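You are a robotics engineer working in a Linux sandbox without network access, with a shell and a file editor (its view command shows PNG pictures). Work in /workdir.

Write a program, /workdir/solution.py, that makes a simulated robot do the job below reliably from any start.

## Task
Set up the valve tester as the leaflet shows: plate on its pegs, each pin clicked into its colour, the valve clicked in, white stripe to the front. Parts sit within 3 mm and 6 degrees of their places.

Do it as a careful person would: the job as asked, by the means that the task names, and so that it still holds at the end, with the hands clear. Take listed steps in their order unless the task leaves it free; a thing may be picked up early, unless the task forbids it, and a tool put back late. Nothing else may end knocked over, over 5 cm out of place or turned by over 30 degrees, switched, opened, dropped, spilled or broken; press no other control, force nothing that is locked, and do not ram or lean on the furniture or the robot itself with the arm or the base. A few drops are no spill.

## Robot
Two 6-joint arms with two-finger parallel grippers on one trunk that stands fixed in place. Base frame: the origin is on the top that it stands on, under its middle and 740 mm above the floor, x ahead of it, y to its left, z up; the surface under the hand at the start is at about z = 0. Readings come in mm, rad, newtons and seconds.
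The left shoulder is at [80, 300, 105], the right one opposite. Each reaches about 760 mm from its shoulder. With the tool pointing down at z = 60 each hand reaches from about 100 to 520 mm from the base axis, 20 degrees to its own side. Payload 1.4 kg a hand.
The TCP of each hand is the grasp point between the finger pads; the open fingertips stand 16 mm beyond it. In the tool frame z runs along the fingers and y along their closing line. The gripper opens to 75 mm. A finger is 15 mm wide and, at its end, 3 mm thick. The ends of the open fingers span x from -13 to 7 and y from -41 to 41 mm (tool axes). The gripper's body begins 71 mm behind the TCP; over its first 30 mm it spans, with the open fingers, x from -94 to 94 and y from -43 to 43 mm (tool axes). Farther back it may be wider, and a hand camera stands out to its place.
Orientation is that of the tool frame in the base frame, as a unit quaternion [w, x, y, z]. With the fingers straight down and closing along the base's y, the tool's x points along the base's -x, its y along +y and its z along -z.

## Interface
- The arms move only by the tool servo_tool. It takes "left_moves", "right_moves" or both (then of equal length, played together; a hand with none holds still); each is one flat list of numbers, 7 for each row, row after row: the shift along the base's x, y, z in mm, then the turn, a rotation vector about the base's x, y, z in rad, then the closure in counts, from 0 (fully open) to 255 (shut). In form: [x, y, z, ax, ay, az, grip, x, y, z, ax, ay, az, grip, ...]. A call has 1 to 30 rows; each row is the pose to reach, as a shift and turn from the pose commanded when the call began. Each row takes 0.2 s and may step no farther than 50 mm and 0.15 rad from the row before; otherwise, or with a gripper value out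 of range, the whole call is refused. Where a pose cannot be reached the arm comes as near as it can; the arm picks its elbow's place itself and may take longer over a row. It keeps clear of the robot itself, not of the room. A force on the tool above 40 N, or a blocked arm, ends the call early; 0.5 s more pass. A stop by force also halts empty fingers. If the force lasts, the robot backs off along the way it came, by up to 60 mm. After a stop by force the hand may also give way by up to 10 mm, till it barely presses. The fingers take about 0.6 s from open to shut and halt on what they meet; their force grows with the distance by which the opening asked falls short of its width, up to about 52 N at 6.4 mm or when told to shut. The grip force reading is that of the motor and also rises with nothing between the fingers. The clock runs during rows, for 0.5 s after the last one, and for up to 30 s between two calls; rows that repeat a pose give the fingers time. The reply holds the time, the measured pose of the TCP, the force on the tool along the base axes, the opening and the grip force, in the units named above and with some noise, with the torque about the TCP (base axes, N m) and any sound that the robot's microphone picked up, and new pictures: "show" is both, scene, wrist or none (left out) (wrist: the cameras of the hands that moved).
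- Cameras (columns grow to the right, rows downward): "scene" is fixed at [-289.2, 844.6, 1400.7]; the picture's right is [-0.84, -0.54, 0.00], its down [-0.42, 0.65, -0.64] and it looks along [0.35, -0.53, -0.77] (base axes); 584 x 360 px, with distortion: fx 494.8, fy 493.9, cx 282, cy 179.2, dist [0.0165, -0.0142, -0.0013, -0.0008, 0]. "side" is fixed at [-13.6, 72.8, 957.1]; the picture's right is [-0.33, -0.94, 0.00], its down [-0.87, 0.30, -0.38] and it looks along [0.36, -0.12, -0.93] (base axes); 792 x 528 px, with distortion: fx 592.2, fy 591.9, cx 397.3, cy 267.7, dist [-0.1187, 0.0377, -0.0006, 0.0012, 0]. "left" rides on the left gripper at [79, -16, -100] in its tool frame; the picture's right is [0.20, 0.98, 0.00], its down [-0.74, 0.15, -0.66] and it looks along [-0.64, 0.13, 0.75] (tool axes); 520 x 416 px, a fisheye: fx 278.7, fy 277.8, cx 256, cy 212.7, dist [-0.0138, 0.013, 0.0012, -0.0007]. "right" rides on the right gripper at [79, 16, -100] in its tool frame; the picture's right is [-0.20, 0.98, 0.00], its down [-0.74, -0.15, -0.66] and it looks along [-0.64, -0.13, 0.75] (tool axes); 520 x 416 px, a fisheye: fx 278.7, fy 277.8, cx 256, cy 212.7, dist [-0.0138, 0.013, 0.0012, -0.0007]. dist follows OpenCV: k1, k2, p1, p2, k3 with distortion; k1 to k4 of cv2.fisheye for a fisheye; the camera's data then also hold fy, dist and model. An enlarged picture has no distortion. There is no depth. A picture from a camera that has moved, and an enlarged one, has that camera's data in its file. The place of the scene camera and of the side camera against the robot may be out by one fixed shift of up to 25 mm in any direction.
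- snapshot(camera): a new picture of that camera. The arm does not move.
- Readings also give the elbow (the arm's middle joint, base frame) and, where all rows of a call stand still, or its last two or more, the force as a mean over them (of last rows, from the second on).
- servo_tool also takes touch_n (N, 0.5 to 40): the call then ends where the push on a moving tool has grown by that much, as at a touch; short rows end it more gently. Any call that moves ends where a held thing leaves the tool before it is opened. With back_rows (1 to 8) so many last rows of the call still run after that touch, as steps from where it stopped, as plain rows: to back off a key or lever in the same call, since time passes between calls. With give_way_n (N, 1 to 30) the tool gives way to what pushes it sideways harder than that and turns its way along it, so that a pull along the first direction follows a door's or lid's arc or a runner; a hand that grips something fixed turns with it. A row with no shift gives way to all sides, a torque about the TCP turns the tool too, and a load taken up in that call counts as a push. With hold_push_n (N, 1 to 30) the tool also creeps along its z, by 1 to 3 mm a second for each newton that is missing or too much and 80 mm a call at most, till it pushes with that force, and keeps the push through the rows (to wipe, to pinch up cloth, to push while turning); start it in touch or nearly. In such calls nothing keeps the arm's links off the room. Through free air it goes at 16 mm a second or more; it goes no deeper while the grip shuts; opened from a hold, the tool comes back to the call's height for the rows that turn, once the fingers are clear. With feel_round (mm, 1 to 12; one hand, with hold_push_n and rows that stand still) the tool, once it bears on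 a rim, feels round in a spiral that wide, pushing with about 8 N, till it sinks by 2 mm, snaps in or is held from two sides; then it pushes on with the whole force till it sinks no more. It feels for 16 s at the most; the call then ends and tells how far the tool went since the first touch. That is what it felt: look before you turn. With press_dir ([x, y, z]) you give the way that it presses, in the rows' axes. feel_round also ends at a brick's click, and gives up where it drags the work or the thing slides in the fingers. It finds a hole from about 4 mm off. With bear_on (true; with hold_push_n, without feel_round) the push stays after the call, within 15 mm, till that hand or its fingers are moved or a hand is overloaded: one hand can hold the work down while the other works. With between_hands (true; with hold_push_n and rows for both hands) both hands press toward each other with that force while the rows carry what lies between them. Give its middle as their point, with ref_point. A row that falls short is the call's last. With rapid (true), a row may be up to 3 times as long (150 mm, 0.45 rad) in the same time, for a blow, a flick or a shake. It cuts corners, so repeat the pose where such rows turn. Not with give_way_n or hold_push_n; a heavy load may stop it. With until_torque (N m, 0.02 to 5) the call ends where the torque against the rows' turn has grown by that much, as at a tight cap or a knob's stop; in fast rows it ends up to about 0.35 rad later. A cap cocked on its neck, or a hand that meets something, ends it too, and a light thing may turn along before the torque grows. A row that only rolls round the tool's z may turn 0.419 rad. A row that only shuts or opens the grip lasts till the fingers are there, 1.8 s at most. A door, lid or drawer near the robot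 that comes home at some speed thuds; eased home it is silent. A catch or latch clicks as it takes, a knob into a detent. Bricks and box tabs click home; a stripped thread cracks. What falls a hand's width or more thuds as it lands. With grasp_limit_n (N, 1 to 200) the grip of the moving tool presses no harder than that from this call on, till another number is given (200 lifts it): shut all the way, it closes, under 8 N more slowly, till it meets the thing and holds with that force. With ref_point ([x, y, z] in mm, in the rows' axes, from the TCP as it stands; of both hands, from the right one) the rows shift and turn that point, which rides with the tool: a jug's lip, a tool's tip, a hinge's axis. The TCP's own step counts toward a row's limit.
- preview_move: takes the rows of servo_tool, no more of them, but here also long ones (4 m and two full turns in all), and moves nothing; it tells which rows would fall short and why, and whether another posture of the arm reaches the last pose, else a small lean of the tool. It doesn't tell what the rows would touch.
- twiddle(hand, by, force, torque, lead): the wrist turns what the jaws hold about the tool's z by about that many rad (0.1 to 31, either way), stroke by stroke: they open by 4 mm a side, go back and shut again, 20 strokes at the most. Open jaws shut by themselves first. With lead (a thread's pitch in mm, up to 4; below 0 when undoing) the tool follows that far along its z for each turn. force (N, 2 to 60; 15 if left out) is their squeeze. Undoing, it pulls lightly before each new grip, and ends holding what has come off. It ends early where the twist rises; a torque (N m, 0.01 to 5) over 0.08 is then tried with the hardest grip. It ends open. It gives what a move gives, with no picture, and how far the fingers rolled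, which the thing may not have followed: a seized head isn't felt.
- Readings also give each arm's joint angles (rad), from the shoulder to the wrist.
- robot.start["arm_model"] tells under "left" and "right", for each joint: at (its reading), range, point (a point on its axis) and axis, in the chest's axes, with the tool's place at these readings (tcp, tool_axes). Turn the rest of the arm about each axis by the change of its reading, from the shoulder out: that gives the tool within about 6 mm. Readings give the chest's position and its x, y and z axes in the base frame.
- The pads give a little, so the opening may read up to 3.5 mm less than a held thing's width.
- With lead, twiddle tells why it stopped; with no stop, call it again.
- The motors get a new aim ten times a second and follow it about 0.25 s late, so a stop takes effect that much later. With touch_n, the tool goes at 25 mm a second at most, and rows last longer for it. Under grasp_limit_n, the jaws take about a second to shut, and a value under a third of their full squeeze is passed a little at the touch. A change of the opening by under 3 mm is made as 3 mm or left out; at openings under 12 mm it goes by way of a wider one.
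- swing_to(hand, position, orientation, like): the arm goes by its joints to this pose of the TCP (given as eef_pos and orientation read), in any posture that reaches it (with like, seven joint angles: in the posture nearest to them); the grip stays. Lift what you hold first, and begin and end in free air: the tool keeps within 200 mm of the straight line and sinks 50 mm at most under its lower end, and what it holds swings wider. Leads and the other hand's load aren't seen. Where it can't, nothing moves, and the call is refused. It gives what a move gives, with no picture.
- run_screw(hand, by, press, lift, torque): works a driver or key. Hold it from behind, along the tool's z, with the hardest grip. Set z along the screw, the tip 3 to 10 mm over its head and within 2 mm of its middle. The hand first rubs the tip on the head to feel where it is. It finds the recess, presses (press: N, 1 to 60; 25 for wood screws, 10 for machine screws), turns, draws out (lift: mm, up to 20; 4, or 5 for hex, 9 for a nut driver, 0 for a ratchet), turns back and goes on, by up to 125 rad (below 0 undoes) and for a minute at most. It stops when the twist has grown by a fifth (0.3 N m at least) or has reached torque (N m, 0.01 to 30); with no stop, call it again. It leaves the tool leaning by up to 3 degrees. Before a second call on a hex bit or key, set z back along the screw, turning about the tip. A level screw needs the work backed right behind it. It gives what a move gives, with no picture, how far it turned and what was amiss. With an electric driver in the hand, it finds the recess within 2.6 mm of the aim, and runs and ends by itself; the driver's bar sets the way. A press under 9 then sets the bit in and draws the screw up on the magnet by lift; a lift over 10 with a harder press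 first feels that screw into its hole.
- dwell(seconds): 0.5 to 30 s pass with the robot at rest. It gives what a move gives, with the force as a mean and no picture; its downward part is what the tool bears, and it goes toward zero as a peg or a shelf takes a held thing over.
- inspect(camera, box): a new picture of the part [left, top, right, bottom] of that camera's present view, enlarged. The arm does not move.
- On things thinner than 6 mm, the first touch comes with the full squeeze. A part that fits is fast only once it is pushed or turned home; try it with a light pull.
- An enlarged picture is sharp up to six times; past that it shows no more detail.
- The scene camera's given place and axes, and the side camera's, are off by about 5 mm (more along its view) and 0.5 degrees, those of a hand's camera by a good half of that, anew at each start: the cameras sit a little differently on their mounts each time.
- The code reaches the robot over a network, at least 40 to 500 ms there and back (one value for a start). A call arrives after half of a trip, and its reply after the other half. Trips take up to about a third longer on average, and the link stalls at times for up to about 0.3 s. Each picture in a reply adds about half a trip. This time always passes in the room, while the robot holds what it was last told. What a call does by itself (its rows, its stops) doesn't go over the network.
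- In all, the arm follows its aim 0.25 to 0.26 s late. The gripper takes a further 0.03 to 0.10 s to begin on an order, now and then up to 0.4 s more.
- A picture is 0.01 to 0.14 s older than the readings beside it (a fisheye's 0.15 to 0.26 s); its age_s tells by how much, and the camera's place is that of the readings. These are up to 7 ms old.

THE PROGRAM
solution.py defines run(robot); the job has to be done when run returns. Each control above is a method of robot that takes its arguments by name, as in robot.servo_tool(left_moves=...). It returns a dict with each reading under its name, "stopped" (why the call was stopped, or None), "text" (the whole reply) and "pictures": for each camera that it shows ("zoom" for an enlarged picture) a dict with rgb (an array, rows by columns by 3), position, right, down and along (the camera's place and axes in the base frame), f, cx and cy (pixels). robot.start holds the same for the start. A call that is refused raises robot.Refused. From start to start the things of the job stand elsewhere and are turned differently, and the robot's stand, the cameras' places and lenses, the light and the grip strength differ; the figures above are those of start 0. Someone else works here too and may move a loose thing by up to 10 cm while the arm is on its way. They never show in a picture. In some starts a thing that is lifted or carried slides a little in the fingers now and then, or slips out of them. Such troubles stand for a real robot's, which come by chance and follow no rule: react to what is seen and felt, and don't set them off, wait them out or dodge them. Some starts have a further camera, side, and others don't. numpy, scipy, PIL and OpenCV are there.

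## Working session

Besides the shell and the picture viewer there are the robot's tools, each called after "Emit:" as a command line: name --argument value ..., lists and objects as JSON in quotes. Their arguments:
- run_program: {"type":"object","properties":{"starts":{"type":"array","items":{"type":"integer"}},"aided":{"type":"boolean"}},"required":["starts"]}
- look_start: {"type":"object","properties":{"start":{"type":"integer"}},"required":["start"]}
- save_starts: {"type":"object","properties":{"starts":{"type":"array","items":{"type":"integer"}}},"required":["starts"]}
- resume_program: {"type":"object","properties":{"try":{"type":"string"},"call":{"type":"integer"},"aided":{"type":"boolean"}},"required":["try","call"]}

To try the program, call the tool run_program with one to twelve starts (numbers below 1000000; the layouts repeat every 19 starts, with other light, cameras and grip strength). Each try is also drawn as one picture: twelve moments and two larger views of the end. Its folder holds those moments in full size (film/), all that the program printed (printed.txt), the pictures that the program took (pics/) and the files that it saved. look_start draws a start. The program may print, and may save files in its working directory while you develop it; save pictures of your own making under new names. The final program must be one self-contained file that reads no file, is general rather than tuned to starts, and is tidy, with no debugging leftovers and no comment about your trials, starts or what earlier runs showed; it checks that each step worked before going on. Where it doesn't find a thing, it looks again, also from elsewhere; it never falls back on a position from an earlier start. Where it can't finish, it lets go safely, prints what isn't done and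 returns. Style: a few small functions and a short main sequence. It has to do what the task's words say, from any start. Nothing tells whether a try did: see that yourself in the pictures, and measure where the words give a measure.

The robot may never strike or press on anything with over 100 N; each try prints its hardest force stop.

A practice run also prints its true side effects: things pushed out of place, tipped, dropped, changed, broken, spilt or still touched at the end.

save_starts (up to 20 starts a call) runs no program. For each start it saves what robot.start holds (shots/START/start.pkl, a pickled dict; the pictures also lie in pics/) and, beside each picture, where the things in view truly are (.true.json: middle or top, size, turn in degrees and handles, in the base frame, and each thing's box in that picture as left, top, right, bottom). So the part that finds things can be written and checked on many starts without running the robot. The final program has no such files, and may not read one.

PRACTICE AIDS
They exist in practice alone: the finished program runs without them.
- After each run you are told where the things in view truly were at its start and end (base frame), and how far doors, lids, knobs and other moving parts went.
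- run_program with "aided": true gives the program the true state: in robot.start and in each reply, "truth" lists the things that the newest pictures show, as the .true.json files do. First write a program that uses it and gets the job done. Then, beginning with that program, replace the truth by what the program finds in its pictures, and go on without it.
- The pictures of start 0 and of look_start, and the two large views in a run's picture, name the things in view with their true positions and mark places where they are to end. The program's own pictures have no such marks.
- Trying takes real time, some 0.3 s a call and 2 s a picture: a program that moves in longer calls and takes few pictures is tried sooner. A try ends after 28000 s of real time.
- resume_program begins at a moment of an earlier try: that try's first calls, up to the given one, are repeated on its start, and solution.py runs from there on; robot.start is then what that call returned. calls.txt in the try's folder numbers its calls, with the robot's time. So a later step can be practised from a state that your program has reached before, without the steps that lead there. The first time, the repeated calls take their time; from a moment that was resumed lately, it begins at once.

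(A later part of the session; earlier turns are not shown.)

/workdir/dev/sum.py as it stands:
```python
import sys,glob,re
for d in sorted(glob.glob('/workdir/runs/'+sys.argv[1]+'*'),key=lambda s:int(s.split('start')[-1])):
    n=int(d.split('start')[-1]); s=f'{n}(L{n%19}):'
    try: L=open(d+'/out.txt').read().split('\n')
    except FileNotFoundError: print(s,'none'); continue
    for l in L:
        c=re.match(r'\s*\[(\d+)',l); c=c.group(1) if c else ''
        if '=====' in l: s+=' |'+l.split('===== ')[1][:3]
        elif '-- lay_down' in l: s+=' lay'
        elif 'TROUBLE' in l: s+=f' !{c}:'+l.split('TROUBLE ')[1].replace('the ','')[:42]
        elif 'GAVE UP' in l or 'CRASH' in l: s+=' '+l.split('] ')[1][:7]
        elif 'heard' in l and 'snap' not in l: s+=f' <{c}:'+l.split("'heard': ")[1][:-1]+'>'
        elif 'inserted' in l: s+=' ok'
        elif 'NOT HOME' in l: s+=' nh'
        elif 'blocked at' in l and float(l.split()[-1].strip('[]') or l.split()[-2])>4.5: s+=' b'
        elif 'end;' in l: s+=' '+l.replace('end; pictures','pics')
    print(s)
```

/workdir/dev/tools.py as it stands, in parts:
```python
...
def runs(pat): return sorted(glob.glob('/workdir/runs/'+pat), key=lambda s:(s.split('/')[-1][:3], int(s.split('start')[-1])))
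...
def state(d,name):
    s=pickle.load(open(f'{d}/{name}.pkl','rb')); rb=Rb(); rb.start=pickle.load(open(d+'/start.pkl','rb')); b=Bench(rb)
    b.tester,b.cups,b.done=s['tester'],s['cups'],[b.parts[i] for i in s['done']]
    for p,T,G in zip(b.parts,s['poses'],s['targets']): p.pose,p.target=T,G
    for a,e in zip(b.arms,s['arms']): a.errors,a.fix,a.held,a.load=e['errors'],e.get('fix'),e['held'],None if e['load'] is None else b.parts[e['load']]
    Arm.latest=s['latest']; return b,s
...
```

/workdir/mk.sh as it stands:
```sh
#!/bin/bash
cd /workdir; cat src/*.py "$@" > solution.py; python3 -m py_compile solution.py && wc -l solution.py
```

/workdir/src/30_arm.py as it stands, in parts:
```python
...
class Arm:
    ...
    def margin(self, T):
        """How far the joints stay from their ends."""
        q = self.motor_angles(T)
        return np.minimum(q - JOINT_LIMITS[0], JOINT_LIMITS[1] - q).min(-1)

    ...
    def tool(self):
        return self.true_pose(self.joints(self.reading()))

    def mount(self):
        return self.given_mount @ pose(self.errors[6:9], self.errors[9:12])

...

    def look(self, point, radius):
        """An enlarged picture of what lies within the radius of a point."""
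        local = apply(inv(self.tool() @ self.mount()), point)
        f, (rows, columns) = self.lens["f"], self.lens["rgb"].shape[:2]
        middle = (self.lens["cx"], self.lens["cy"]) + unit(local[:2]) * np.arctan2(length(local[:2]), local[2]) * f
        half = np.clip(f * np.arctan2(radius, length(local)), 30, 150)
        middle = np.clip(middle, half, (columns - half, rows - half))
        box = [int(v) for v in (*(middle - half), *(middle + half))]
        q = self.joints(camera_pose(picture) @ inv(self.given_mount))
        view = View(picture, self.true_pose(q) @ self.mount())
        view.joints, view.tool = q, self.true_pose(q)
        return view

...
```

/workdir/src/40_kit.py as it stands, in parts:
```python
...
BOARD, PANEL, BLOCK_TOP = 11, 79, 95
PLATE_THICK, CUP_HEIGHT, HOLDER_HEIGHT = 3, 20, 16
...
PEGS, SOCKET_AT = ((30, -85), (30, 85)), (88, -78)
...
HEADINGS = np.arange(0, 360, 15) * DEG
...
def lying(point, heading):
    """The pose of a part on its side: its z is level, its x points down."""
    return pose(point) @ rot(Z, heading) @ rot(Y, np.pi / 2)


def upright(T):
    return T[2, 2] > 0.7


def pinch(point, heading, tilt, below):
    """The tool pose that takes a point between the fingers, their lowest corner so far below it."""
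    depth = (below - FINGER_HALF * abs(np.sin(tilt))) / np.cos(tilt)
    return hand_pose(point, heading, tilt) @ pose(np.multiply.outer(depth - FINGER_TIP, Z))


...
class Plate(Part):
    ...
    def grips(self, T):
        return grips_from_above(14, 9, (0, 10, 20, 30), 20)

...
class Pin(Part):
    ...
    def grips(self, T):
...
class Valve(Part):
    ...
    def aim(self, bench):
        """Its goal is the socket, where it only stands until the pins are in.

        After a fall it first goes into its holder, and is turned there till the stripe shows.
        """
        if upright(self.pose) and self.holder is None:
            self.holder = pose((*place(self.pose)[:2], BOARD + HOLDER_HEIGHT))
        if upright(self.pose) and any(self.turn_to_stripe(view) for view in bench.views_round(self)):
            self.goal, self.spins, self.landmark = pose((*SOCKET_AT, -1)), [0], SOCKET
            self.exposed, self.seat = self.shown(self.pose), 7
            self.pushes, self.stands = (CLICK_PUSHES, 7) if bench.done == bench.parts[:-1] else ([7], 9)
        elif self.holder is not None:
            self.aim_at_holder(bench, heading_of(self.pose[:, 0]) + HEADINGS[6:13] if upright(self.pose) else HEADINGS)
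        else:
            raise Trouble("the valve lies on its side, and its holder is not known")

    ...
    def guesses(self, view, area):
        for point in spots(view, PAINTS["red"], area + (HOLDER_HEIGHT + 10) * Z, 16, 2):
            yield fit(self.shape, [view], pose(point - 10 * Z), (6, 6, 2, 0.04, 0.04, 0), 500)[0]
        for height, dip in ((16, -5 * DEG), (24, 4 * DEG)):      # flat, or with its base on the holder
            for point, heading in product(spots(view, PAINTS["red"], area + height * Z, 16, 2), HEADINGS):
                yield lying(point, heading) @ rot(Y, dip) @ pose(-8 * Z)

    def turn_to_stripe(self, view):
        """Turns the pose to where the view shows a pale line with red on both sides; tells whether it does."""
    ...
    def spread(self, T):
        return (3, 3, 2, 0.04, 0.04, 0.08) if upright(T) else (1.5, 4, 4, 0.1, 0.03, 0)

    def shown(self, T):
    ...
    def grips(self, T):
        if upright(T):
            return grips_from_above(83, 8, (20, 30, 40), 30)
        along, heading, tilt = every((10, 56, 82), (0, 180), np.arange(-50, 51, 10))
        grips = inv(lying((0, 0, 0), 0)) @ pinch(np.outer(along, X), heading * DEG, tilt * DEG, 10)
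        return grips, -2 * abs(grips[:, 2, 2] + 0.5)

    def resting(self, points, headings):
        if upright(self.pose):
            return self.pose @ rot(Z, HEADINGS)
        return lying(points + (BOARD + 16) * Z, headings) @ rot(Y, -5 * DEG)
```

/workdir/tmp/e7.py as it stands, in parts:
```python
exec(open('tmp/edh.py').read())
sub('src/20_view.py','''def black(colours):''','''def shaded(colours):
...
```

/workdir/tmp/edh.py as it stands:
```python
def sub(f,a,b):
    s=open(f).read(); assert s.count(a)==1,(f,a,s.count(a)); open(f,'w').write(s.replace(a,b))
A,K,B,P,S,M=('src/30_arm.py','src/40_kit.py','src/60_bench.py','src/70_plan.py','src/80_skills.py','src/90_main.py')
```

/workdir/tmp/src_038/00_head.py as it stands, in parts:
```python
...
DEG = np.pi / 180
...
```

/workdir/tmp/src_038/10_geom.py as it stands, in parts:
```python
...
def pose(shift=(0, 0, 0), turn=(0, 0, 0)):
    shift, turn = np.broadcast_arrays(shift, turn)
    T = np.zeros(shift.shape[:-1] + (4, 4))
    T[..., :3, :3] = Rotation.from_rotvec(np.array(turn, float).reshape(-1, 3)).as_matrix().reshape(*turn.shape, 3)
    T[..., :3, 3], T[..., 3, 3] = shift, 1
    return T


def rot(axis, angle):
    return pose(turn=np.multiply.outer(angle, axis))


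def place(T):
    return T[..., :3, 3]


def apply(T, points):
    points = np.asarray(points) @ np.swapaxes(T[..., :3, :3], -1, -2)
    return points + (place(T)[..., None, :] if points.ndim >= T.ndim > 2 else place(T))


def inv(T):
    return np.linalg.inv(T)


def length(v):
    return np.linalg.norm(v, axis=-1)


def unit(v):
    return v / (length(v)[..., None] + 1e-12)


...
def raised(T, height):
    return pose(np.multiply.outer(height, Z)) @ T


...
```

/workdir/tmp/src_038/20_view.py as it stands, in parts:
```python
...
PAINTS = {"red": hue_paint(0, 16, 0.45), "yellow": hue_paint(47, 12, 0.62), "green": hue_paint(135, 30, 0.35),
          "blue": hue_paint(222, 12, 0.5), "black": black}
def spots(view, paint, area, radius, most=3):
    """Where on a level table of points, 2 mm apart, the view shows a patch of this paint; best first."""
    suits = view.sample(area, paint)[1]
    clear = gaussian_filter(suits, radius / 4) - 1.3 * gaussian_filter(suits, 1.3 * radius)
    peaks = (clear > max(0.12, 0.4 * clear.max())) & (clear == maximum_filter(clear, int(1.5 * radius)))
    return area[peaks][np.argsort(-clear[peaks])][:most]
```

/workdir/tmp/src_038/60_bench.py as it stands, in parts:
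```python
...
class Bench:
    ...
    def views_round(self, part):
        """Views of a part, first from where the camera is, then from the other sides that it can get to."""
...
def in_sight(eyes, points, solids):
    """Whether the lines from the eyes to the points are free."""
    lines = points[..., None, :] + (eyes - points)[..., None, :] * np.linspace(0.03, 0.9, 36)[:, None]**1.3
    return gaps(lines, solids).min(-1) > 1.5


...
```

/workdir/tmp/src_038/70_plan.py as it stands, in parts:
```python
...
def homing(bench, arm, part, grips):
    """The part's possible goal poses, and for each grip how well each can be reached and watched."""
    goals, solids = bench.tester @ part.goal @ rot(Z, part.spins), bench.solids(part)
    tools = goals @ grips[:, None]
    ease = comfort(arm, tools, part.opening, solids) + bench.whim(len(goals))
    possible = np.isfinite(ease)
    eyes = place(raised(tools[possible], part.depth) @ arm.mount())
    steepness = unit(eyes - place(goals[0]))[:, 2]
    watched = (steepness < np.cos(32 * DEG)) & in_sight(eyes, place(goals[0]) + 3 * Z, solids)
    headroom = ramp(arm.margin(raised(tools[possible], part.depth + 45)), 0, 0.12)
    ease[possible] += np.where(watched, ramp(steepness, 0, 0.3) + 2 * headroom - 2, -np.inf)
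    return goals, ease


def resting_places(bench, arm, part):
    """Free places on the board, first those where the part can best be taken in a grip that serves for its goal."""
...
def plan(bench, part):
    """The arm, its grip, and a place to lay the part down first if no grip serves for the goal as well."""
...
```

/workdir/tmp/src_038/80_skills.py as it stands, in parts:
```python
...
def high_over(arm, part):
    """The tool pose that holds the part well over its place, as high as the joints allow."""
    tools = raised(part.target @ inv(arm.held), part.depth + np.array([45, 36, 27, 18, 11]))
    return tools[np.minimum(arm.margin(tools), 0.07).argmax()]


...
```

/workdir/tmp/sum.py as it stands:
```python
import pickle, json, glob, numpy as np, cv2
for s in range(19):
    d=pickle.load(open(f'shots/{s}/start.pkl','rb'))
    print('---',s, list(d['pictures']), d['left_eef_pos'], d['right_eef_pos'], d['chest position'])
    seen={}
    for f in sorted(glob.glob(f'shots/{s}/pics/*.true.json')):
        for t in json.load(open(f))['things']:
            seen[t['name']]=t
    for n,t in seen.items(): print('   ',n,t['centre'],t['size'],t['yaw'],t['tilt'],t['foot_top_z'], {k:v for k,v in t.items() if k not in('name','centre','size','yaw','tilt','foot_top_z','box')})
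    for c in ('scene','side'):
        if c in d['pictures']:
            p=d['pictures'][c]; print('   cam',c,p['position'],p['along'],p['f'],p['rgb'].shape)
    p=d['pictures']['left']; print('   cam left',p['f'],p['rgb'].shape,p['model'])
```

View /workdir/tmp/m1.png

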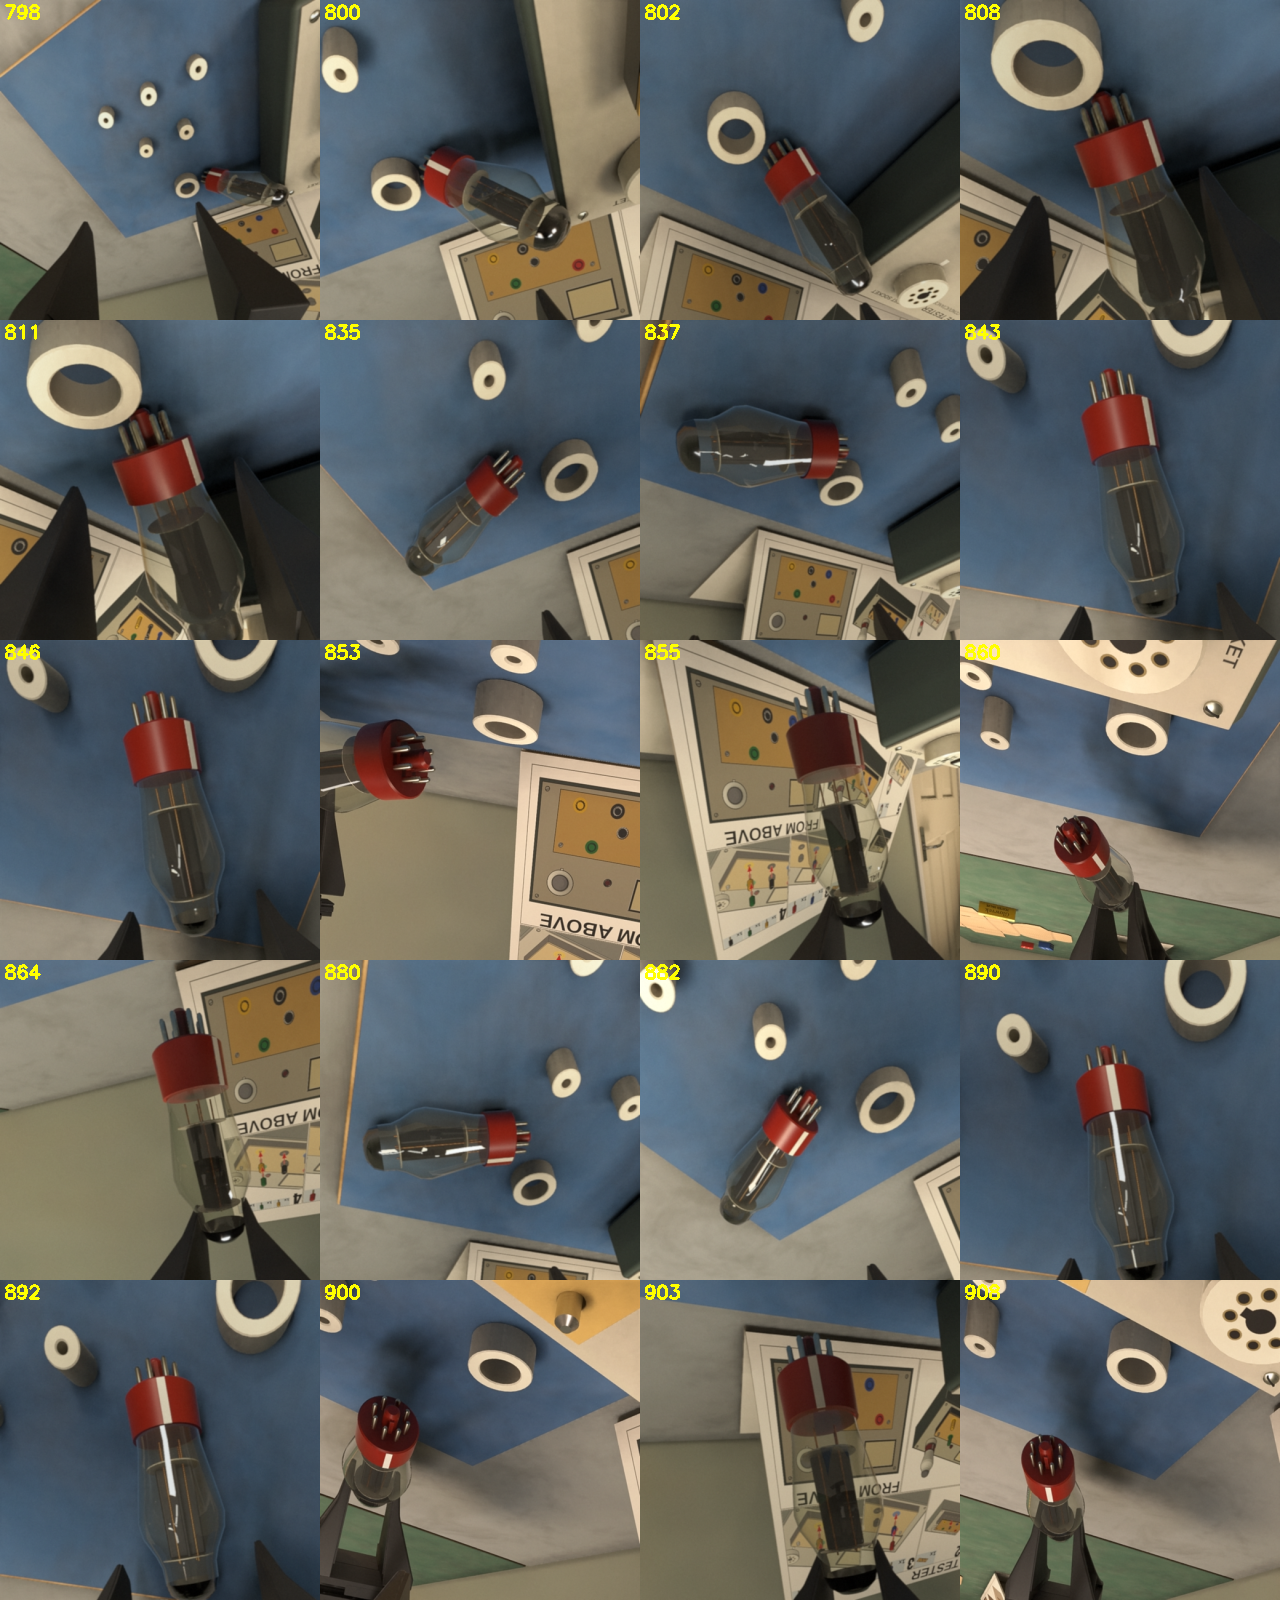

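View /workdir/tmp/m2.png

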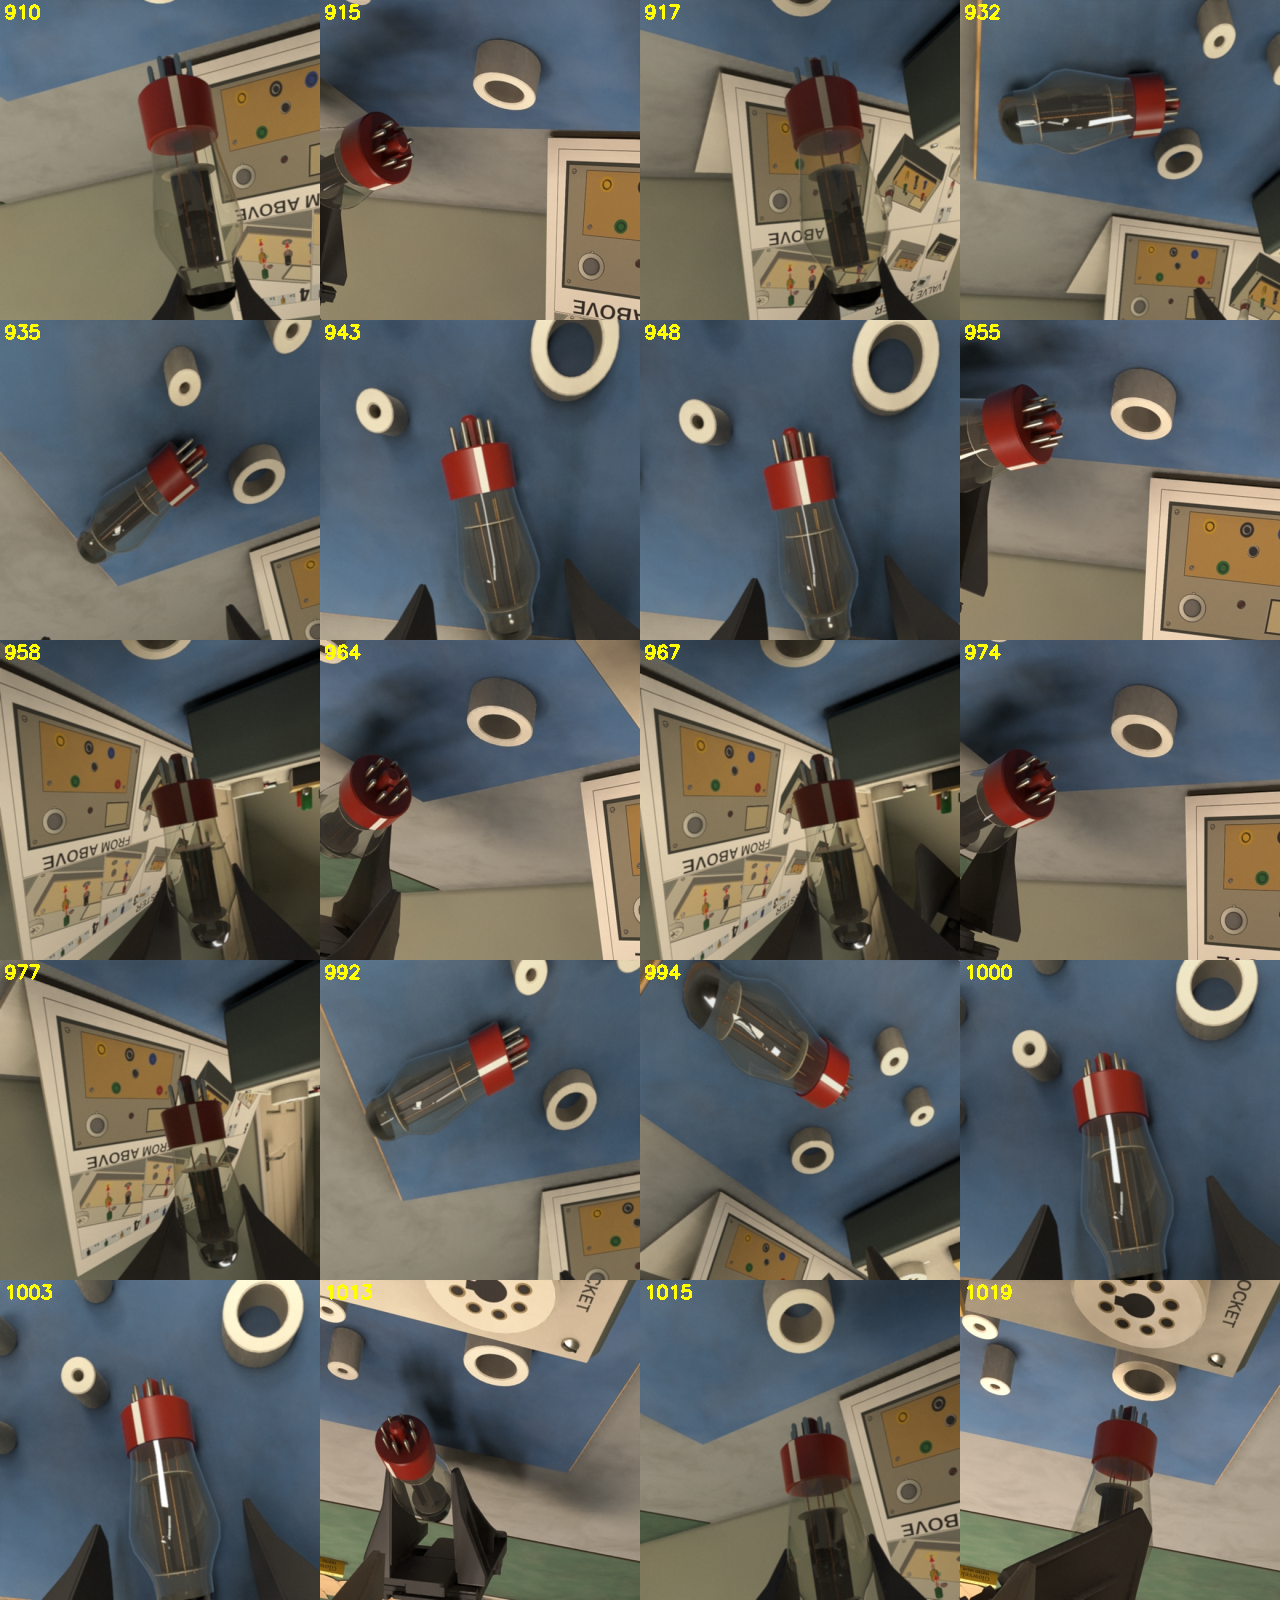

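```bash
cd /workdir && cat dev/resume.py; cat tmp/a10.py; cat > tmp/b3.py <<'E'
exec(open('dev/tools.py').read())
import re
for d in runs('036_start*')[:6]:
    n=max(int(f.split('plan')[-1][:-4]) for f in glob.glob(d+'/plan*.pkl'))
    b,s=state(d,f'plan{n}'); v=b.parts[-1]; v.holder=s['holder']
    for a in b.arms:
        a.reaches=lambda *a,**k: True
    v.goal,v.spins=pose((*SOCKET_AT,-1)),[0]
    out=''
    for h in range(-180,180,20):
        v.pose=v.holder@rot(Z,h*DEG)
        try: r=plan(b,v); out+=f' {h}:{r[0].side[0]}{"R" if r[2] is not None else ""}'
        except Trouble: out+=f' {h}:--'
    print(d[-8:],place(v.holder),out, len(list(resting_places(b,b.arms[1],v))))
a=b.arms[1]
for tilt in (20,30,40):
  for hgt in (45,36,27,18,11):
    T=raised(pinch(83*Z,0,tilt*DEG,8),15+hgt); local=apply(inv(T@a.mount()),np.zeros(3))
    print(tilt,hgt,(a.lens["cx"],a.lens["cy"])+unit(local[:2])*np.arctan2(length(local[:2]),local[2])*a.lens['f'])
E
OMP_NUM_THREADS=1 python3 tmp/b3.py; grep -h "plan valve" runs/03[3-8]_start*/out.txt | sed 's/.*tool z \[\(.*\)\] x.*/\1/' | awk '{print $3}' | sort | uniq -c
```

```text
# resume.py RUNDIR STATE [extra python run before the installs] -> solution.py that goes on from that state
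import sys,pickle,base64,zlib,subprocess,numpy as np
d,name=sys.argv[1:3]; extra=sys.argv[3] if len(sys.argv)>3 else ''
s=pickle.load(open(f'runs/{d}/{name}.pkl','rb')); st=pickle.load(open(f'runs/{d}/start.pkl','rb'))
st={k:v for k,v in st.items() if k!='truth'}; st['pictures']={k:{**v,'rgb':np.zeros_like(v['rgb'])} for k,v in st['pictures'].items() if k in('left','right')}
blob=base64.b64encode(zlib.compress(pickle.dumps((st,s)))).decode()
open('tmp/res.py','w').write(open('dev/harness.py').read()+f'''
import base64,zlib
def _run(robot):
    st,s=_pk.loads(zlib.decompress(base64.b64decode("{blob}")))
    robot.start=st; _pk.dump(st,open('start.pkl','wb')); b=Bench(robot); _S['bench']=b
    b.tester,b.cups,b.done=s['tester'],s['cups'],[b.parts[i] for i in s['done']]
    b.parts[-1].holder=s.get('holder')
    for p,T,G,O in zip(b.parts,s['poses'],s['targets'],s.get('origins',s['poses'])): p.pose,p.target,p.origin=T,G,O
    for a,e in zip(b.arms,s['arms']): a.errors,a.fix,a.held,a.load=e['errors'],e.get('fix'),e['held'],None if e['load'] is None else b.parts[e['load']]
    Arm.latest=robot.dwell(seconds=0.5)
    for a in b.arms: a.grip=255 if a.load else int(np.clip(255*(1-a.width()/75),0,255))*(a.width()<73)
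    exec({extra!r},globals(),locals())
    try:
        for part in b.parts:
            if part not in b.done: install(b,part)
    finally: back_off(b,True)
''')
subprocess.run(['./mk.sh','tmp/res.py'])
exec(open('dev/tools.py').read())
import time
Arm.reaches=lambda *a,**k: True
for n in sys.argv[2:]:
    b,s=state('runs/'+sys.argv[1],n); part=[p for p in b.parts if p not in b.done][0]
    b.parts[-1].holder=s.get('holder')
    print(n,part.name,apply(inv(b.tester),place(part.pose)),np.degrees(heading_of(part.pose[:,2])).round(),'valve',apply(inv(b.tester),place(b.parts[-1].pose)))
    for k in (0,1):
      if k:
        b.parts[-1].holder=pose((*place(b.parts[-1].pose)[:2],27)); b.parts[-1].pose=b.tester@pose((*SOCKET_AT,5))
      try:
        t=time.time(); arm,g,rest=plan(b,part); T=part.pose@g
        print('  ',arm.side,place(g),'tool z',T[:3,2],'bite',bite(g[None]),'rest',None if rest is None else place(rest),round(time.time()-t,1), 'room', clearance(T,arm.balls(21),b.solids(part)))
      except Trouble as e: print('  ',e)
start270 [ 416.35 -195.34   27.  ]  -180:-- -160:-- -140:r -120:r -100:r -80:r -60:r -40:r -20:r 0:r 20:r 40:r 60:r 80:r 100:r 120:-- 140:-- 160:-- 0
start271 [ 384.97 -204.5    27.  ]  -180:-- -160:-- -140:r -120:r -100:r -80:r -60:r -40:r -20:r 0:r 20:r 40:r 60:r 80:r 100:r 120:-- 140:-- 160:-- 0
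start272 [ 429.69 -192.94   27.  ]  -180:-- -160:-- -140:r -120:r -100:r -80:r -60:r -40:r -20:r 0:r 20:r 40:r 60:r 80:r 100:r 120:-- 140:-- 160:-- 0
start273 [ 371.65 -191.13   27.  ]  -180:-- -160:-- -140:r -120:r -100:r -80:r -60:r -40:r -20:r 0:r 20:r 40:r 60:r 80:r 100:r 120:-- 140:-- 160:-- 0
start274 [ 417.85 -255.69   27.  ]  -180:-- -160:r -140:r -120:r -100:r -80:r -60:r -40:r -20:r 0:r 20:r 40:r 60:r 80:r 100:r 120:-- 140:-- 160:-- 0
start275 [ 365.67 -297.25   27.  ]  -180:-- -160:r -140:r -120:r -100:r -80:r -60:r -40:r -20:r 0:r 20:r 40:r 60:r 80:r 100:r 120:-- 140:-- 160:-- 0
20 45 [244.66  50.85]
20 36 [245.03  55.62]
20 27 [245.43  60.73]
20 18 [245.85  66.19]
20 11 [246.2   70.71]
30 45 [237.92  26.41]
30 36 [238.55  32.2 ]
30 27 [239.22  38.39]
30 18 [239.94  45.01]
30 11 [240.53  50.48]
40 45 [230.51   2.14]
40 36 [231.44   9.06]
40 27 [232.44  16.46]
40 18 [233.51  24.37]
40 11 [234.39  30.91]
      3 -77.
      1 -84.
      1 -86.
     53 -87.
      4 -88.
```

```bash
cd /workdir && cp -r src tmp/src_040 && python3 - <<'E'
exec(open('tmp/edh.py').read())
sub(A,'''    def look(self, point, radius):
        """An enlarged picture of what lies within the radius of a point."""
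        local = apply(inv(self.tool() @ self.mount()), point)
        f, (rows, columns) = self.lens["f"], self.lens["rgb"].shape[:2]
        middle = (self.lens["cx"], self.lens["cy"]) + unit(local[:2]) * np.arctan2(length(local[:2]), local[2]) * f
        half = np.clip(f * np.arctan2(radius, length(local)), 30, 150)
        middle = np.clip(middle, half, (columns - half, rows - half))
''','''    def pixel(self, tools, point):
        """Where the camera's whole picture shows a point, for each tool pose."""
        local = place(inv(tools @ self.mount()) @ pose(point))
        off_axis = np.arctan2(length(local[..., :2])[..., None], local[..., 2:])
        return (self.lens["cx"], self.lens["cy"]) + unit(local[..., :2]) * off_axis * self.lens["f"]

    def sees(self, tools, point):
        """Whether a point under the hand is within the picture, for each tool pose."""
        return self.pixel(tools, point)[..., 1] > 15

    def look(self, point, radius):
        """An enlarged picture of what lies within the radius of a point."""
        distance, (rows, columns) = length(point - place(self.tool() @ self.mount())), self.lens["rgb"].shape[:2]
        half = np.clip(self.lens["f"] * np.arctan2(radius, distance), 30, 150)
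        middle = np.clip(self.pixel(self.tool(), point), half, (columns - half, rows - half))
''')
sub(S,'''    """The tool pose that holds the part well over its place, as high as the joints allow."""
    tools = raised(part.target @ inv(arm.held), part.depth + np.array([45, 36, 27, 18, 11]))
    return tools[np.minimum(arm.margin(tools), 0.07).argmax()]
''','''    """The tool pose that holds the part well over its place, as high as the joints and the camera's view allow."""
    tools = raised(part.target @ inv(arm.held), part.depth + np.array([45, 36, 27, 18, 11]))
    return tools[(np.minimum(arm.margin(tools), 0.07) + arm.sees(tools, place(part.target))).argmax()]
''')
sub(P,'''    watched = (steepness < np.cos(32 * DEG)) & in_sight(eyes, place(goals[0]) + 3 * Z, solids)
''','''    watched = (steepness < np.cos(32 * DEG)) & in_sight(eyes, place(goals[0]) + 3 * Z, solids)
    watched &= arm.sees(raised(tools[possible], part.depth + 18), place(goals[0]))
''')
sub(K,'''        After a fall it first goes into its holder, and is turned there till the stripe shows.
        """
        if upright(self.pose) and self.holder is None:
            self.holder = pose((*place(self.pose)[:2], BOARD + HOLDER_HEIGHT))
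        if upright(self.pose) and any(self.turn_to_stripe(view) for view in bench.views_round(self)):
''','''        After a fall it first goes into its holder, and is turned there till the stripe shows on the near side.
        """
        standing = self.pose[2, 2] > 0.95
        if standing and self.holder is None:
            self.holder = pose((*place(self.pose)[:2], BOARD + HOLDER_HEIGHT))
        striped = standing and any(self.turn_to_stripe(view) for view in bench.views_round(self))
        if striped and self.pose[:, 0] @ bench.tester[:, 0] > 0:
''')
sub(K,"HEADINGS[6:13] if upright(self.pose) else HEADINGS)","HEADINGS[6:13] if standing else HEADINGS)")
sub(K,'''        for height, dip in ((16, -5 * DEG), (24, 4 * DEG)):      # flat, or with its base on the holder
            for point, heading in product(spots(view, PAINTS["red"], area + height * Z, 16, 2), HEADINGS):
                yield lying(point, heading) @ rot(Y, dip) @ pose(-8 * Z)
''','''        leanings = () if self.origin is None else (-20, -35, -50, -65)      # against the tester, after a fall
        for height, dips in ((16, [-5]), (24, [4, *leanings])):      # flat, or with its base on the holder
            for point, heading, dip in product(spots(view, PAINTS["red"], area + height * Z, 16, 2), HEADINGS, dips):
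                yield lying(point, heading) @ rot(Y, dip * DEG) @ pose(-8 * Z)
''')
sub(K,'''        return (3, 3, 2, 0.04, 0.04, 0.08) if upright(T) else (1.5, 4, 4, 0.1, 0.03, 0)
''','''        if 0.2 < T[2, 2] < 0.95:
            return 3, 4, 4, 0.1, 0.1, 0
        return (3, 3, 2, 0.04, 0.04, 0.08) if upright(T) else (1.5, 4, 4, 0.1, 0.03, 0)
''')
sub(K,'''        if upright(self.pose):
            return self.pose @ rot(Z, HEADINGS)
        return lying(points + (BOARD + 16)''','''        return lying(points + (BOARD + 16)''')
sub(K,"-2 * abs(grips[:, 2, 2] + 0.5)","-2 * abs(grips[:, 2, 2] + 0.7)")
E
./mk.sh dev/harness.py; OMP_NUM_THREADS=1 python3 tmp/b3.py | head -6
```

```text
1551 solution.py
start270 [ 416.35 -195.34   27.  ]  -180:-- -160:-- -140:r -120:r -100:r -80:r -60:r -40:r -20:r 0:r 20:r 40:r 60:r 80:r 100:r 120:-- 140:-- 160:-- 170
start271 [ 384.97 -204.5    27.  ]  -180:-- -160:-- -140:r -120:r -100:r -80:r -60:r -40:r -20:r 0:r 20:r 40:r 60:r 80:r 100:r 120:-- 140:-- 160:-- 162
start272 [ 429.69 -192.94   27.  ]  -180:-- -160:-- -140:r -120:r -100:r -80:r -60:r -40:r -20:r 0:r 20:r 40:r 60:r 80:r 100:r 120:-- 140:-- 160:-- 158
start273 [ 371.65 -191.13   27.  ]  -180:-- -160:-- -140:r -120:r -100:r -80:r -60:r -40:r -20:r 0:r 20:r 40:r 60:r 80:r 100:r 120:-- 140:-- 160:-- 162
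start274 [ 417.85 -255.69   27.  ]  -180:-- -160:r -140:r -120:r -100:r -80:r -60:r -40:r -20:r 0:r 20:r 40:r 60:r 80:r 100:r 120:-- 140:-- 160:-- 171
start275 [ 365.67 -297.25   27.  ]  -180:-- -160:r -140:r -120:r -100:r -80:r -60:r -40:r -20:r 0:r 20:r 40:r 60:r 80:r 100:r 120:-- 140:-- 160:-- 156
```

Emit:
run_program --starts '[299]'

```text
start 299: the program ran to its end; ended at 1634 s after 881 calls; force stops 0; side effects: none; picture: runs/041_start299/film.png
truly, at the start (base frame, mm): punched test plate middle [294.0, 288.0, 21.0], turned -168.0 degrees; red pin middle [242.0, -205.0, 34.0], turned -90.0 degrees; blue pin middle [292.0, -230.0, 34.0], turned -90.0 degrees; black pin middle [259.0, -258.0, 17.0], turned 6.0 degrees; green pin middle [264.0, -140.0, 17.0], turned 21.0 degrees; yellow pin middle [292.0, -180.0, 34.0], turned -90.0 degrees; red based valve middle [372.0, -200.0, 67.0], turned -65.0 degrees; card valve tester middle [312.0, 25.0, 58.0], turned -90.0 degrees; blue job board middle [307.0, 25.0, 16.0], turned -90.0 degrees; valve tester leaflet middle [563.0, 0.0, 133.0], turned -89.0 degrees
truly, at the end (base frame, mm): punched test plate middle [275.0, 26.0, 105.0], turned -90.0 degrees; red pin middle [300.0, 90.0, 101.0], turned -91.0 degrees; blue pin middle [248.0, 64.0, 101.0], turned -90.0 degrees; black pin middle [248.0, 12.0, 101.0], turned -154.0 degrees; green pin middle [300.0, -14.0, 101.0], turned -146.0 degrees; yellow pin middle [248.0, -40.0, 101.0], turned -60.0 degrees; red based valve middle [362.0, -53.0, 135.0], turned -91.0 degrees; card valve tester middle [312.0, 25.0, 58.0], turned -90.0 degrees; blue job board middle [307.0, 25.0, 16.0], turned -90.0 degrees; valve tester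 leaflet middle [563.0, 0.0, 133.0], turned -89.0 degrees
Setback: the right arm stopped: stopped in row 8 (right hand): the held thing left the tool; the commanded pose is now the measured one.
```

```bash
cd /workdir; python3 dev/sum.py 041; sed -n '/===== valve/,$p' runs/041_start299/out.txt | grep -v "preview ref\|^   \[" | cut -c1-200 | head -90; ls runs/041_start299/*.pkl | grep -v "/v[0-9]" | xargs -n1 basename | tr '\n' ' '
```

```text
299(L14): |pla ok |blu ok |red ok |yel ok |gre lay b nh ok |bla lay b nh ok |val !653:right arm stopped: stopped in row 8 (right lay nh nh <849:'pop'> ok [881 1634s] pics 199 cpu 209
[635 1110s] ===== valve
[640 1126s]   STUDY valve v137 0.56 [ 363.2 -208.7   28.4] z-axis [ -0.   0. 100.] hd -1
[641 1126s]   stripe 139 True 24.0 from 59.0
[641 1126s] plan valve 0.1s right tool z [ 39.  32. -87.] x [-67. -55. -50.] grip [-4.9 -1.3 91.9] rest None
[641 1126s] -- pick
[646 1141s]   fit look_again [140] 0.65 moved [-1.   1.8 -0.2 -0.  -0.4 -0.2]
[649 1145s]   fit look_again [141] 0.62 moved [ 0.   0.2 -0.2 -0.1 -0.1 -0. ]
[653 1154s] TROUBLE the right arm stopped: stopped in row 8 (right hand): the held thing left the tool; the commanded pose is now the measured one
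[653 1154s] -- back_off
[661 1170s]   STUDY valve v142 0.59 [ 370.6 -190.9   34.5] z-axis [68. 73. -8.] hd 47
[661 1170s] plan valve 0.3s right tool z [ 18.  20. -96.] x [-66. -71. -27.] grip [-7.1  0.   7.4] rest [ 334.1 -242.6   27. ]
[661 1170s] -- pick
[669 1196s]   fit look_again [144] 0.50 moved [-1.5  2.3  0.4  0.4 -0.4 -0.6]
[674 1204s]   fit look_again [145] 0.53 moved [-1.1  0.5 -0.1  0.2 -0.2 -0.2]
[679 1216s] -- lay_down
[690 1239s] -- let_go
[700 1264s]   STUDY valve v146 0.61 [ 333.5 -242.4   27.2] z-axis [  -1. -100.    9.] hd -91
[700 1264s] plan valve 0.2s right tool z [  2.  57. -82.] x [-1. 82. 57.] grip [-6.1  0.  61.1] rest None
[700 1264s] -- pick
[706 1290s]   fit look_again [148] 0.44 moved [-0.3  0.6 -0.4  0.4 -0.1 -0.6]
[711 1298s]   fit look_again [149] 0.53 moved [-0.1 -0.7 -0.8  0.   0.   0.1]
[716 1309s] -- insert
[722 1327s] -- line_up
[728 1335s]   fit measure ['l152 0.81 [ 0.   0.1 -0. ]', 'r153 0.87 [-0.2 -0.6 -0.8]'] 0.34 moved [-0.9 -3.   1.4  0.1  0.1 -0.1]
[728 1335s]   fit measure better 0.41 moved [-1.  -4.   1.9 -1.8  0.8 -0.3]
[728 1335s]      off [-0.8 -4.9 30.7 -1.9  0.4 -0.5]
[731 1339s]   fit measure ['l154 0.74 [-0.2  0.   0. ]', 'r155 0.79 [ 0.1 -1.7 -0.2]'] 0.47 moved [-0.3 -0.2 -0.1  0.8 -0.2  0. ]
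[731 1339s]   fit measure better 0.51 moved [-0.5 -0.6 -0.4  1.6 -0.6  0. ]
[731 1339s]      off [-1.5 -0.2 18.5  1.   0.3  0.1]
[736 1347s]   fit measure ['l156 0.71 [-0.  -0.1  0. ]', 'r157 0.75 [-0.9 -0.6  1.2]'] 0.49 moved [-0.3  0.1  0.2 -0.5  0.1  0. ]
[736 1347s]      off [-1.6 -1.4 15.8 -0.5  0.5  0. ]
[740 1352s]   fit measure ['l158 0.72 [ 0.3  0.  -0. ]', 'r159 0.76 [-0.2 -1.   0.2]'] 0.51 moved [ 0.  -0.1 -0.2  0.3 -0.1  0. ]
[740 1352s]   fit measure better 0.53 moved [-0.3 -0.4 -0.1  0.9  0.9 -0.6]
[740 1352s]      off [-2.7  0.2 16.2  0.7  0.9 -0.6]
[745 1360s]   fit measure ['l160 0.77 [-0.   0.1 -0. ]', 'r161 0.79 [-0.8 -0.5  0.4]'] 0.51 moved [ 0.5  0.2  0.4 -1.4 -0.6  0.5]
[745 1360s]      off [ 2.7 -0.5 17.7 -1.2 -0.8  0.7]
[749 1366s]   fit measure ['l162 0.70 [-0.5  0.1  0.3]', 'r163 0.78 [ 0.7 -0.2 -0.5]'] 0.51 moved [-0.1  0.1 -0.4  0.9 -0.4  0.1]
[749 1366s]   fit measure better 0.55 moved [-0.5 -0.  -0.4  1.6  0.4 -0.5]
[749 1366s]      off [-2.2  1.6 16.2  1.1  0.5 -0.4]
[753 1372s]   fit measure ['l164 0.77 [-0.2  0.1 -0. ]', 'r165 0.76 [-0.6  1.1  0.2]'] 0.45 moved [ 0.2  0.2  0.1 -1.4 -0.4  0.4]
[753 1372s]   fit measure better 0.48 moved [-0.7 -1.  -0.5  0.3  0.1 -0.2]
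[753 1372s]      off [ 0.2 -0.9 17.4  0.8  0.3 -0.5]
[761 1384s]   fit measure ['l166 0.55 [-0.   0.1  2. ]', 'r167 0.53 [0.8 0.4 1.8]'] 0.56 moved [ 0.3 -0.4 -0.3  0.9 -0.9  0.5]
[761 1384s]   fit measure better 0.57 moved [ 0.3 -0.4 -0.3  0.9 -0.9  0.6]
[761 1384s]      off [ 0.8  0.2 -2.   0.8 -1.2  0.9]
[761 1384s] -- let_go
[766 1392s]   fit in_place [168, 169] 0.54 moved [ 1.9 -0.4 -0.8  0.1 -0.   0.1]
[766 1392s] NOT HOME  [ 1.9 -0.4 -0.8  0.1 -0.   0.1]
[772 1412s]   STUDY valve v170 0.63 [ 365.1 -207.4   27.5] z-axis [  0.   1. 100.] hd -2
[773 1412s]   stripe 172 False -2.0 from 45.0
[775 1431s]   stripe 173 True -3.0 from 2.0
[775 1431s] plan valve 0.1s right tool z [ 15.  47. -87.] x [-27. -83. -49.] grip [-1.3 -4.9 91.9] rest None
[775 1431s] -- pick
[780 1442s]   fit look_again [174] 0.58 moved [-0.5  0.6 -0.2  0.2 -0.2  1.2]
[782 1444s]   fit look_again [175] 0.62 moved [-0.1  0.6  0.3 -0.2 -0.1  1. ]
[787 1454s] -- insert
[791 1464s] -- line_up
[795 1470s]   fit measure ['l178 0.84 [-0.1  0.5  0.2]', 'r179 0.64 [ 0.3  1.2 -0.1]'] 0.57 moved [-0.3 -0.1  0.3  0.2  0.4 -0.3]
[795 1470s]   fit measure better 0.57 moved [-0.3 -0.1  0.3  0.2  0.4 -0.4]
[795 1470s]      off [-0.6 -0.9 27.   0.   0.7 -0.6]
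[799 1475s]   fit measure ['l180 0.62 [-0.2  0.8  0.1]', 'r181 0.45 [ 0.4  0.3 -0.9]'] 0.59 moved [-0.2 -0.6  0.3  0.1 -0.1 -0. ]
[799 1475s]      off [-0.4 -0.3 17.5  0.2 -0.2 -0.2]
[818 1500s]   fit measure ['l182 0.30 [ 0.4  0.1 -2.1]', 'r183 0.28 [ 0.4 -1.  -1.6]'] 0.55 moved [-0.1  0.  -0.1  1.1 -0.3 -0.1]
[818 1500s]   fit measure better 0.56 moved [-0.3 -0.  -0.1  1.2 -0.4 -1.1]
[818 1500s]      off [ 0.8 -1.   0.7  0.  -0.3 -0.5]
[818 1500s] -- let_go
[823 1509s]   fit in_place [184, 185] 0.52 moved [ 1.3 -1.4  0.4  0.7 -0.  -0.1]
[823 1509s]   fit in_place better 0.55 moved [ 1.2 -1.4 -4.   1.1  0.  -0. ]
[823 1509s] NOT HOME  [ 1.2 -1.4  1.   1.1  0.  -0. ]
[829 1524s]   STUDY valve v186 0.66 [354.9 -61.6  95.3] z-axis [  1.   1. 100.] hd -2
[830 1524s]   stripe 188 False -2.0 from 60.0
[832 1547s]   stripe 189 True -4.0 from 40.0
[832 1547s] plan valve 0.1s right tool z [ 19.  60. -78.] x [-25. -73. -63.] grip [-1.8 -6.6 91.1] rest None
[832 1547s] -- pick
[842 1565s]   fit look_again [190] 0.65 moved [ 0.8  0.  -0.1  0.4 -0.7  0.3]
[845 1569s]   fit look_again [191] 0.65 moved [-0.3 -0.5  0.  -0.2 -0.1  0.5]
[850 1579s] -- insert
[854 1587s] -- line_up
[859 1594s]   fit measure ['l194 0.64 [ 0.6 -0.5 -0.3]', 'r195 0.62 [-0.2 -0.1  0.7]'] 0.59 moved [-0.2  0.4 -0.2  2.1 -1.   0.3]
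[859 1594s]      off [ 1.8  3.8 23.9  2.  -0.6  0.4]
[863 1600s]   fit measure ['l196 0.49 [ 0.8 -0.6 -0.4]', 'r197 0.43 [-1.8  0.5  1. ]'] 0.59 moved [-0.  -0.1  0.2  0.1 -0.2 -0. ]
[863 1600s]      off [ 0.3  0.2 15.1  0.1 -0.1  0.3]
[874 1618s] -- let_go
[879 1624s]   fit in_place [198, 199] 0.57 moved [ 0.5 -0.2 -0.2 -0.5 -0.1 -0.7]
[879 1624s] inserted snap [ 0.5 -0.2 -0.2 -0.5 -0.1 -0.7]
[879 1624s] -- back_off
[881 1634s] end; pictures 199 cpu 209
cal.pkl fits.pkl plan158.pkl plan228.pkl plan291.pkl plan329.pkl plan404.pkl plan459.pkl plan48.pkl plan515.pkl plan573.pkl plan641.pkl plan661.pkl plan700.pkl plan775.pkl plan832.pkl plan97.pkl start.pkl trouble653.pkl 
```

```bash
cd /workdir && python3 dev/resume.py 041_start299 trouble653 "b.arms[1].load=None; b.arms[1].grip=0; b.arms[0].fix=b.arms[1].fix=None"
```

```text
1567 solution.py
```

Emit:
resume_program --try "040_start299" --call 646

```text
start 299: the program ran to its end; ended at 1598 s after 174 calls; force stops 0; side effects: none; picture: runs/042_start299/film.png
truly, at the start (base frame, mm): punched test plate middle [294.0, 288.0, 21.0], turned -168.0 degrees; red pin middle [242.0, -205.0, 34.0], turned -90.0 degrees; blue pin middle [292.0, -230.0, 34.0], turned -90.0 degrees; black pin middle [259.0, -258.0, 17.0], turned 6.0 degrees; green pin middle [264.0, -140.0, 17.0], turned 21.0 degrees; yellow pin middle [292.0, -180.0, 34.0], turned -90.0 degrees; red based valve middle [372.0, -200.0, 67.0], turned -65.0 degrees; card valve tester middle [312.0, 25.0, 58.0], turned -90.0 degrees; blue job board middle [307.0, 25.0, 16.0], turned -90.0 degrees; valve tester leaflet middle [563.0, 0.0, 133.0], turned -89.0 degrees
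truly, at the end (base frame, mm): punched test plate middle [275.0, 25.0, 105.0], turned -90.0 degrees; red pin middle [300.0, 90.0, 101.0], turned -91.0 degrees; blue pin middle [248.0, 64.0, 101.0], turned -91.0 degrees; black pin middle [248.0, 12.0, 101.0], turned -147.0 degrees; green pin middle [300.0, -14.0, 101.0], turned -12.0 degrees; yellow pin middle [248.0, -40.0, 101.0], turned -61.0 degrees; red based valve middle [362.0, -53.0, 135.0], turned -90.0 degrees; card valve tester middle [312.0, 25.0, 58.0], turned -90.0 degrees; blue job board middle [307.0, 25.0, 16.0], turned -90.0 degrees; valve tester leaflet middle [563.0, 0.0, 133.0], turned -89.0 degrees
```

```bash
cd /workdir; python3 dev/sum.py 042; grep -v "preview ref\|^   \[\|fit measure" runs/042_start299/out.txt | cut -c1-170 | head -70
```

```text
299(L14): |val lay nh ok [174 1598s] pics 38 cpu 66
[1 1227s] ===== valve
[5 1234s]   STUDY valve v1 0.58 [ 360.5 -180.6   28.3] z-axis [16. 75. 65.] hd 78
[5 1234s] plan valve 0.2s right tool z [ 32.  58. -75.] x [-16. -75. -65.] grip [-6.  0. 56.] rest [ 409.7 -219.3   27. ]
[5 1234s] -- pick
[15 1263s]   fit look_again [3] 0.47 moved [-0.3  2.9  1.7  1.8 -1.9  1.8]
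[23 1276s]   fit look_again [4] 0.45 moved [-0.8  2.2  0.7 -1.2  0.7 -0.6]
[28 1287s] -- lay_down
[44 1318s]      blocked at [1.8 0.4 3.8]
[44 1318s] -- let_go
[53 1342s]   STUDY valve v5 0.60 [ 411.9 -219.8   26.3] z-axis [-27. -96.   9.] hd -106
[53 1342s] plan valve 0.1s right tool z [ 15.  55. -82.] x [22. 79. 57.] grip [-6.1  0.  61.1] rest None
[53 1342s] -- pick
[59 1369s]   fit look_again [7] 0.43 moved [-1.2 -0.4  0.2 -0.1  0.1  1. ]
[67 1382s]   fit look_again [8] 0.44 moved [ 0.1 -0.1  0.2 -0.3  0.1  0.1]
[74 1397s] -- insert
[78 1409s] -- line_up
[82 1415s]      off [-3.9 -0.5 26.8 -0.3  1.8  0. ]
[85 1418s]      off [ 0.5  1.1 18.3  0.4 -0.5  0.1]
[90 1426s]      off [-0.   1.2 17.3  0.1  0.7  0.1]
[96 1434s]      off [ 0.6 -0.2 -0.7  0.2 -1.   0.1]
[96 1434s] -- let_go
[101 1442s]   fit in_place [19, 20] 0.55 moved [ 1.1  0.3 -0.2  0.   0.1  0.2]
[101 1442s]   fit in_place better 0.55 moved [ 1.1  0.3 -5.2  0.   0.1  0.1]
[101 1442s] NOT HOME  [ 1.1  0.3 -0.2  0.   0.1  0.1]
[107 1460s]   STUDY valve v21 0.57 [ 363.6 -208.8   29.6] z-axis [ -1.   0. 100.] hd -105
[108 1460s]   stripe 23 False -105.0 from 60.0
[110 1478s]   stripe 24 False -105.0 from 32.0
[112 1482s]   stripe 25 False -105.0 from 75.0
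[115 1493s]   stripe 26 True -51.0 from -44.0
[115 1493s] plan valve 0.1s right tool z [ 41. -30. -86.] x [-69.  51. -51.] grip [-4.9 -1.3 91.9] rest None
[115 1493s] -- pick
[125 1510s]   fit look_again [27] 0.66 moved [ 1.8  1.6 -0.4 -0.3  0.1  0.2]
[131 1520s]   fit look_again [28] 0.69 moved [-0.1  1.4 -0.7 -0.   0.1  0.3]
[136 1530s] -- insert
[140 1541s] -- line_up
[144 1547s]      off [-2.5  1.9 25.  -0.5  1.1  0.6]
[148 1553s]      off [-0.7  0.8 18.2  0.1 -0.4  0.3]
[154 1562s]      off [ 0.2 -0.8 16.1 -0.2 -0.  -0.2]
[167 1583s] -- let_go
[172 1589s]   fit in_place [37, 38] 0.59 moved [ 0.2  0.7 -1.8 -0.2  0.1 -0.4]
[172 1589s] inserted snap [ 0.2  0.7 -1.8 -0.2  0.1 -0.4]
[172 1589s] -- back_off
[174 1598s] end; pictures 38 cpu 66
```

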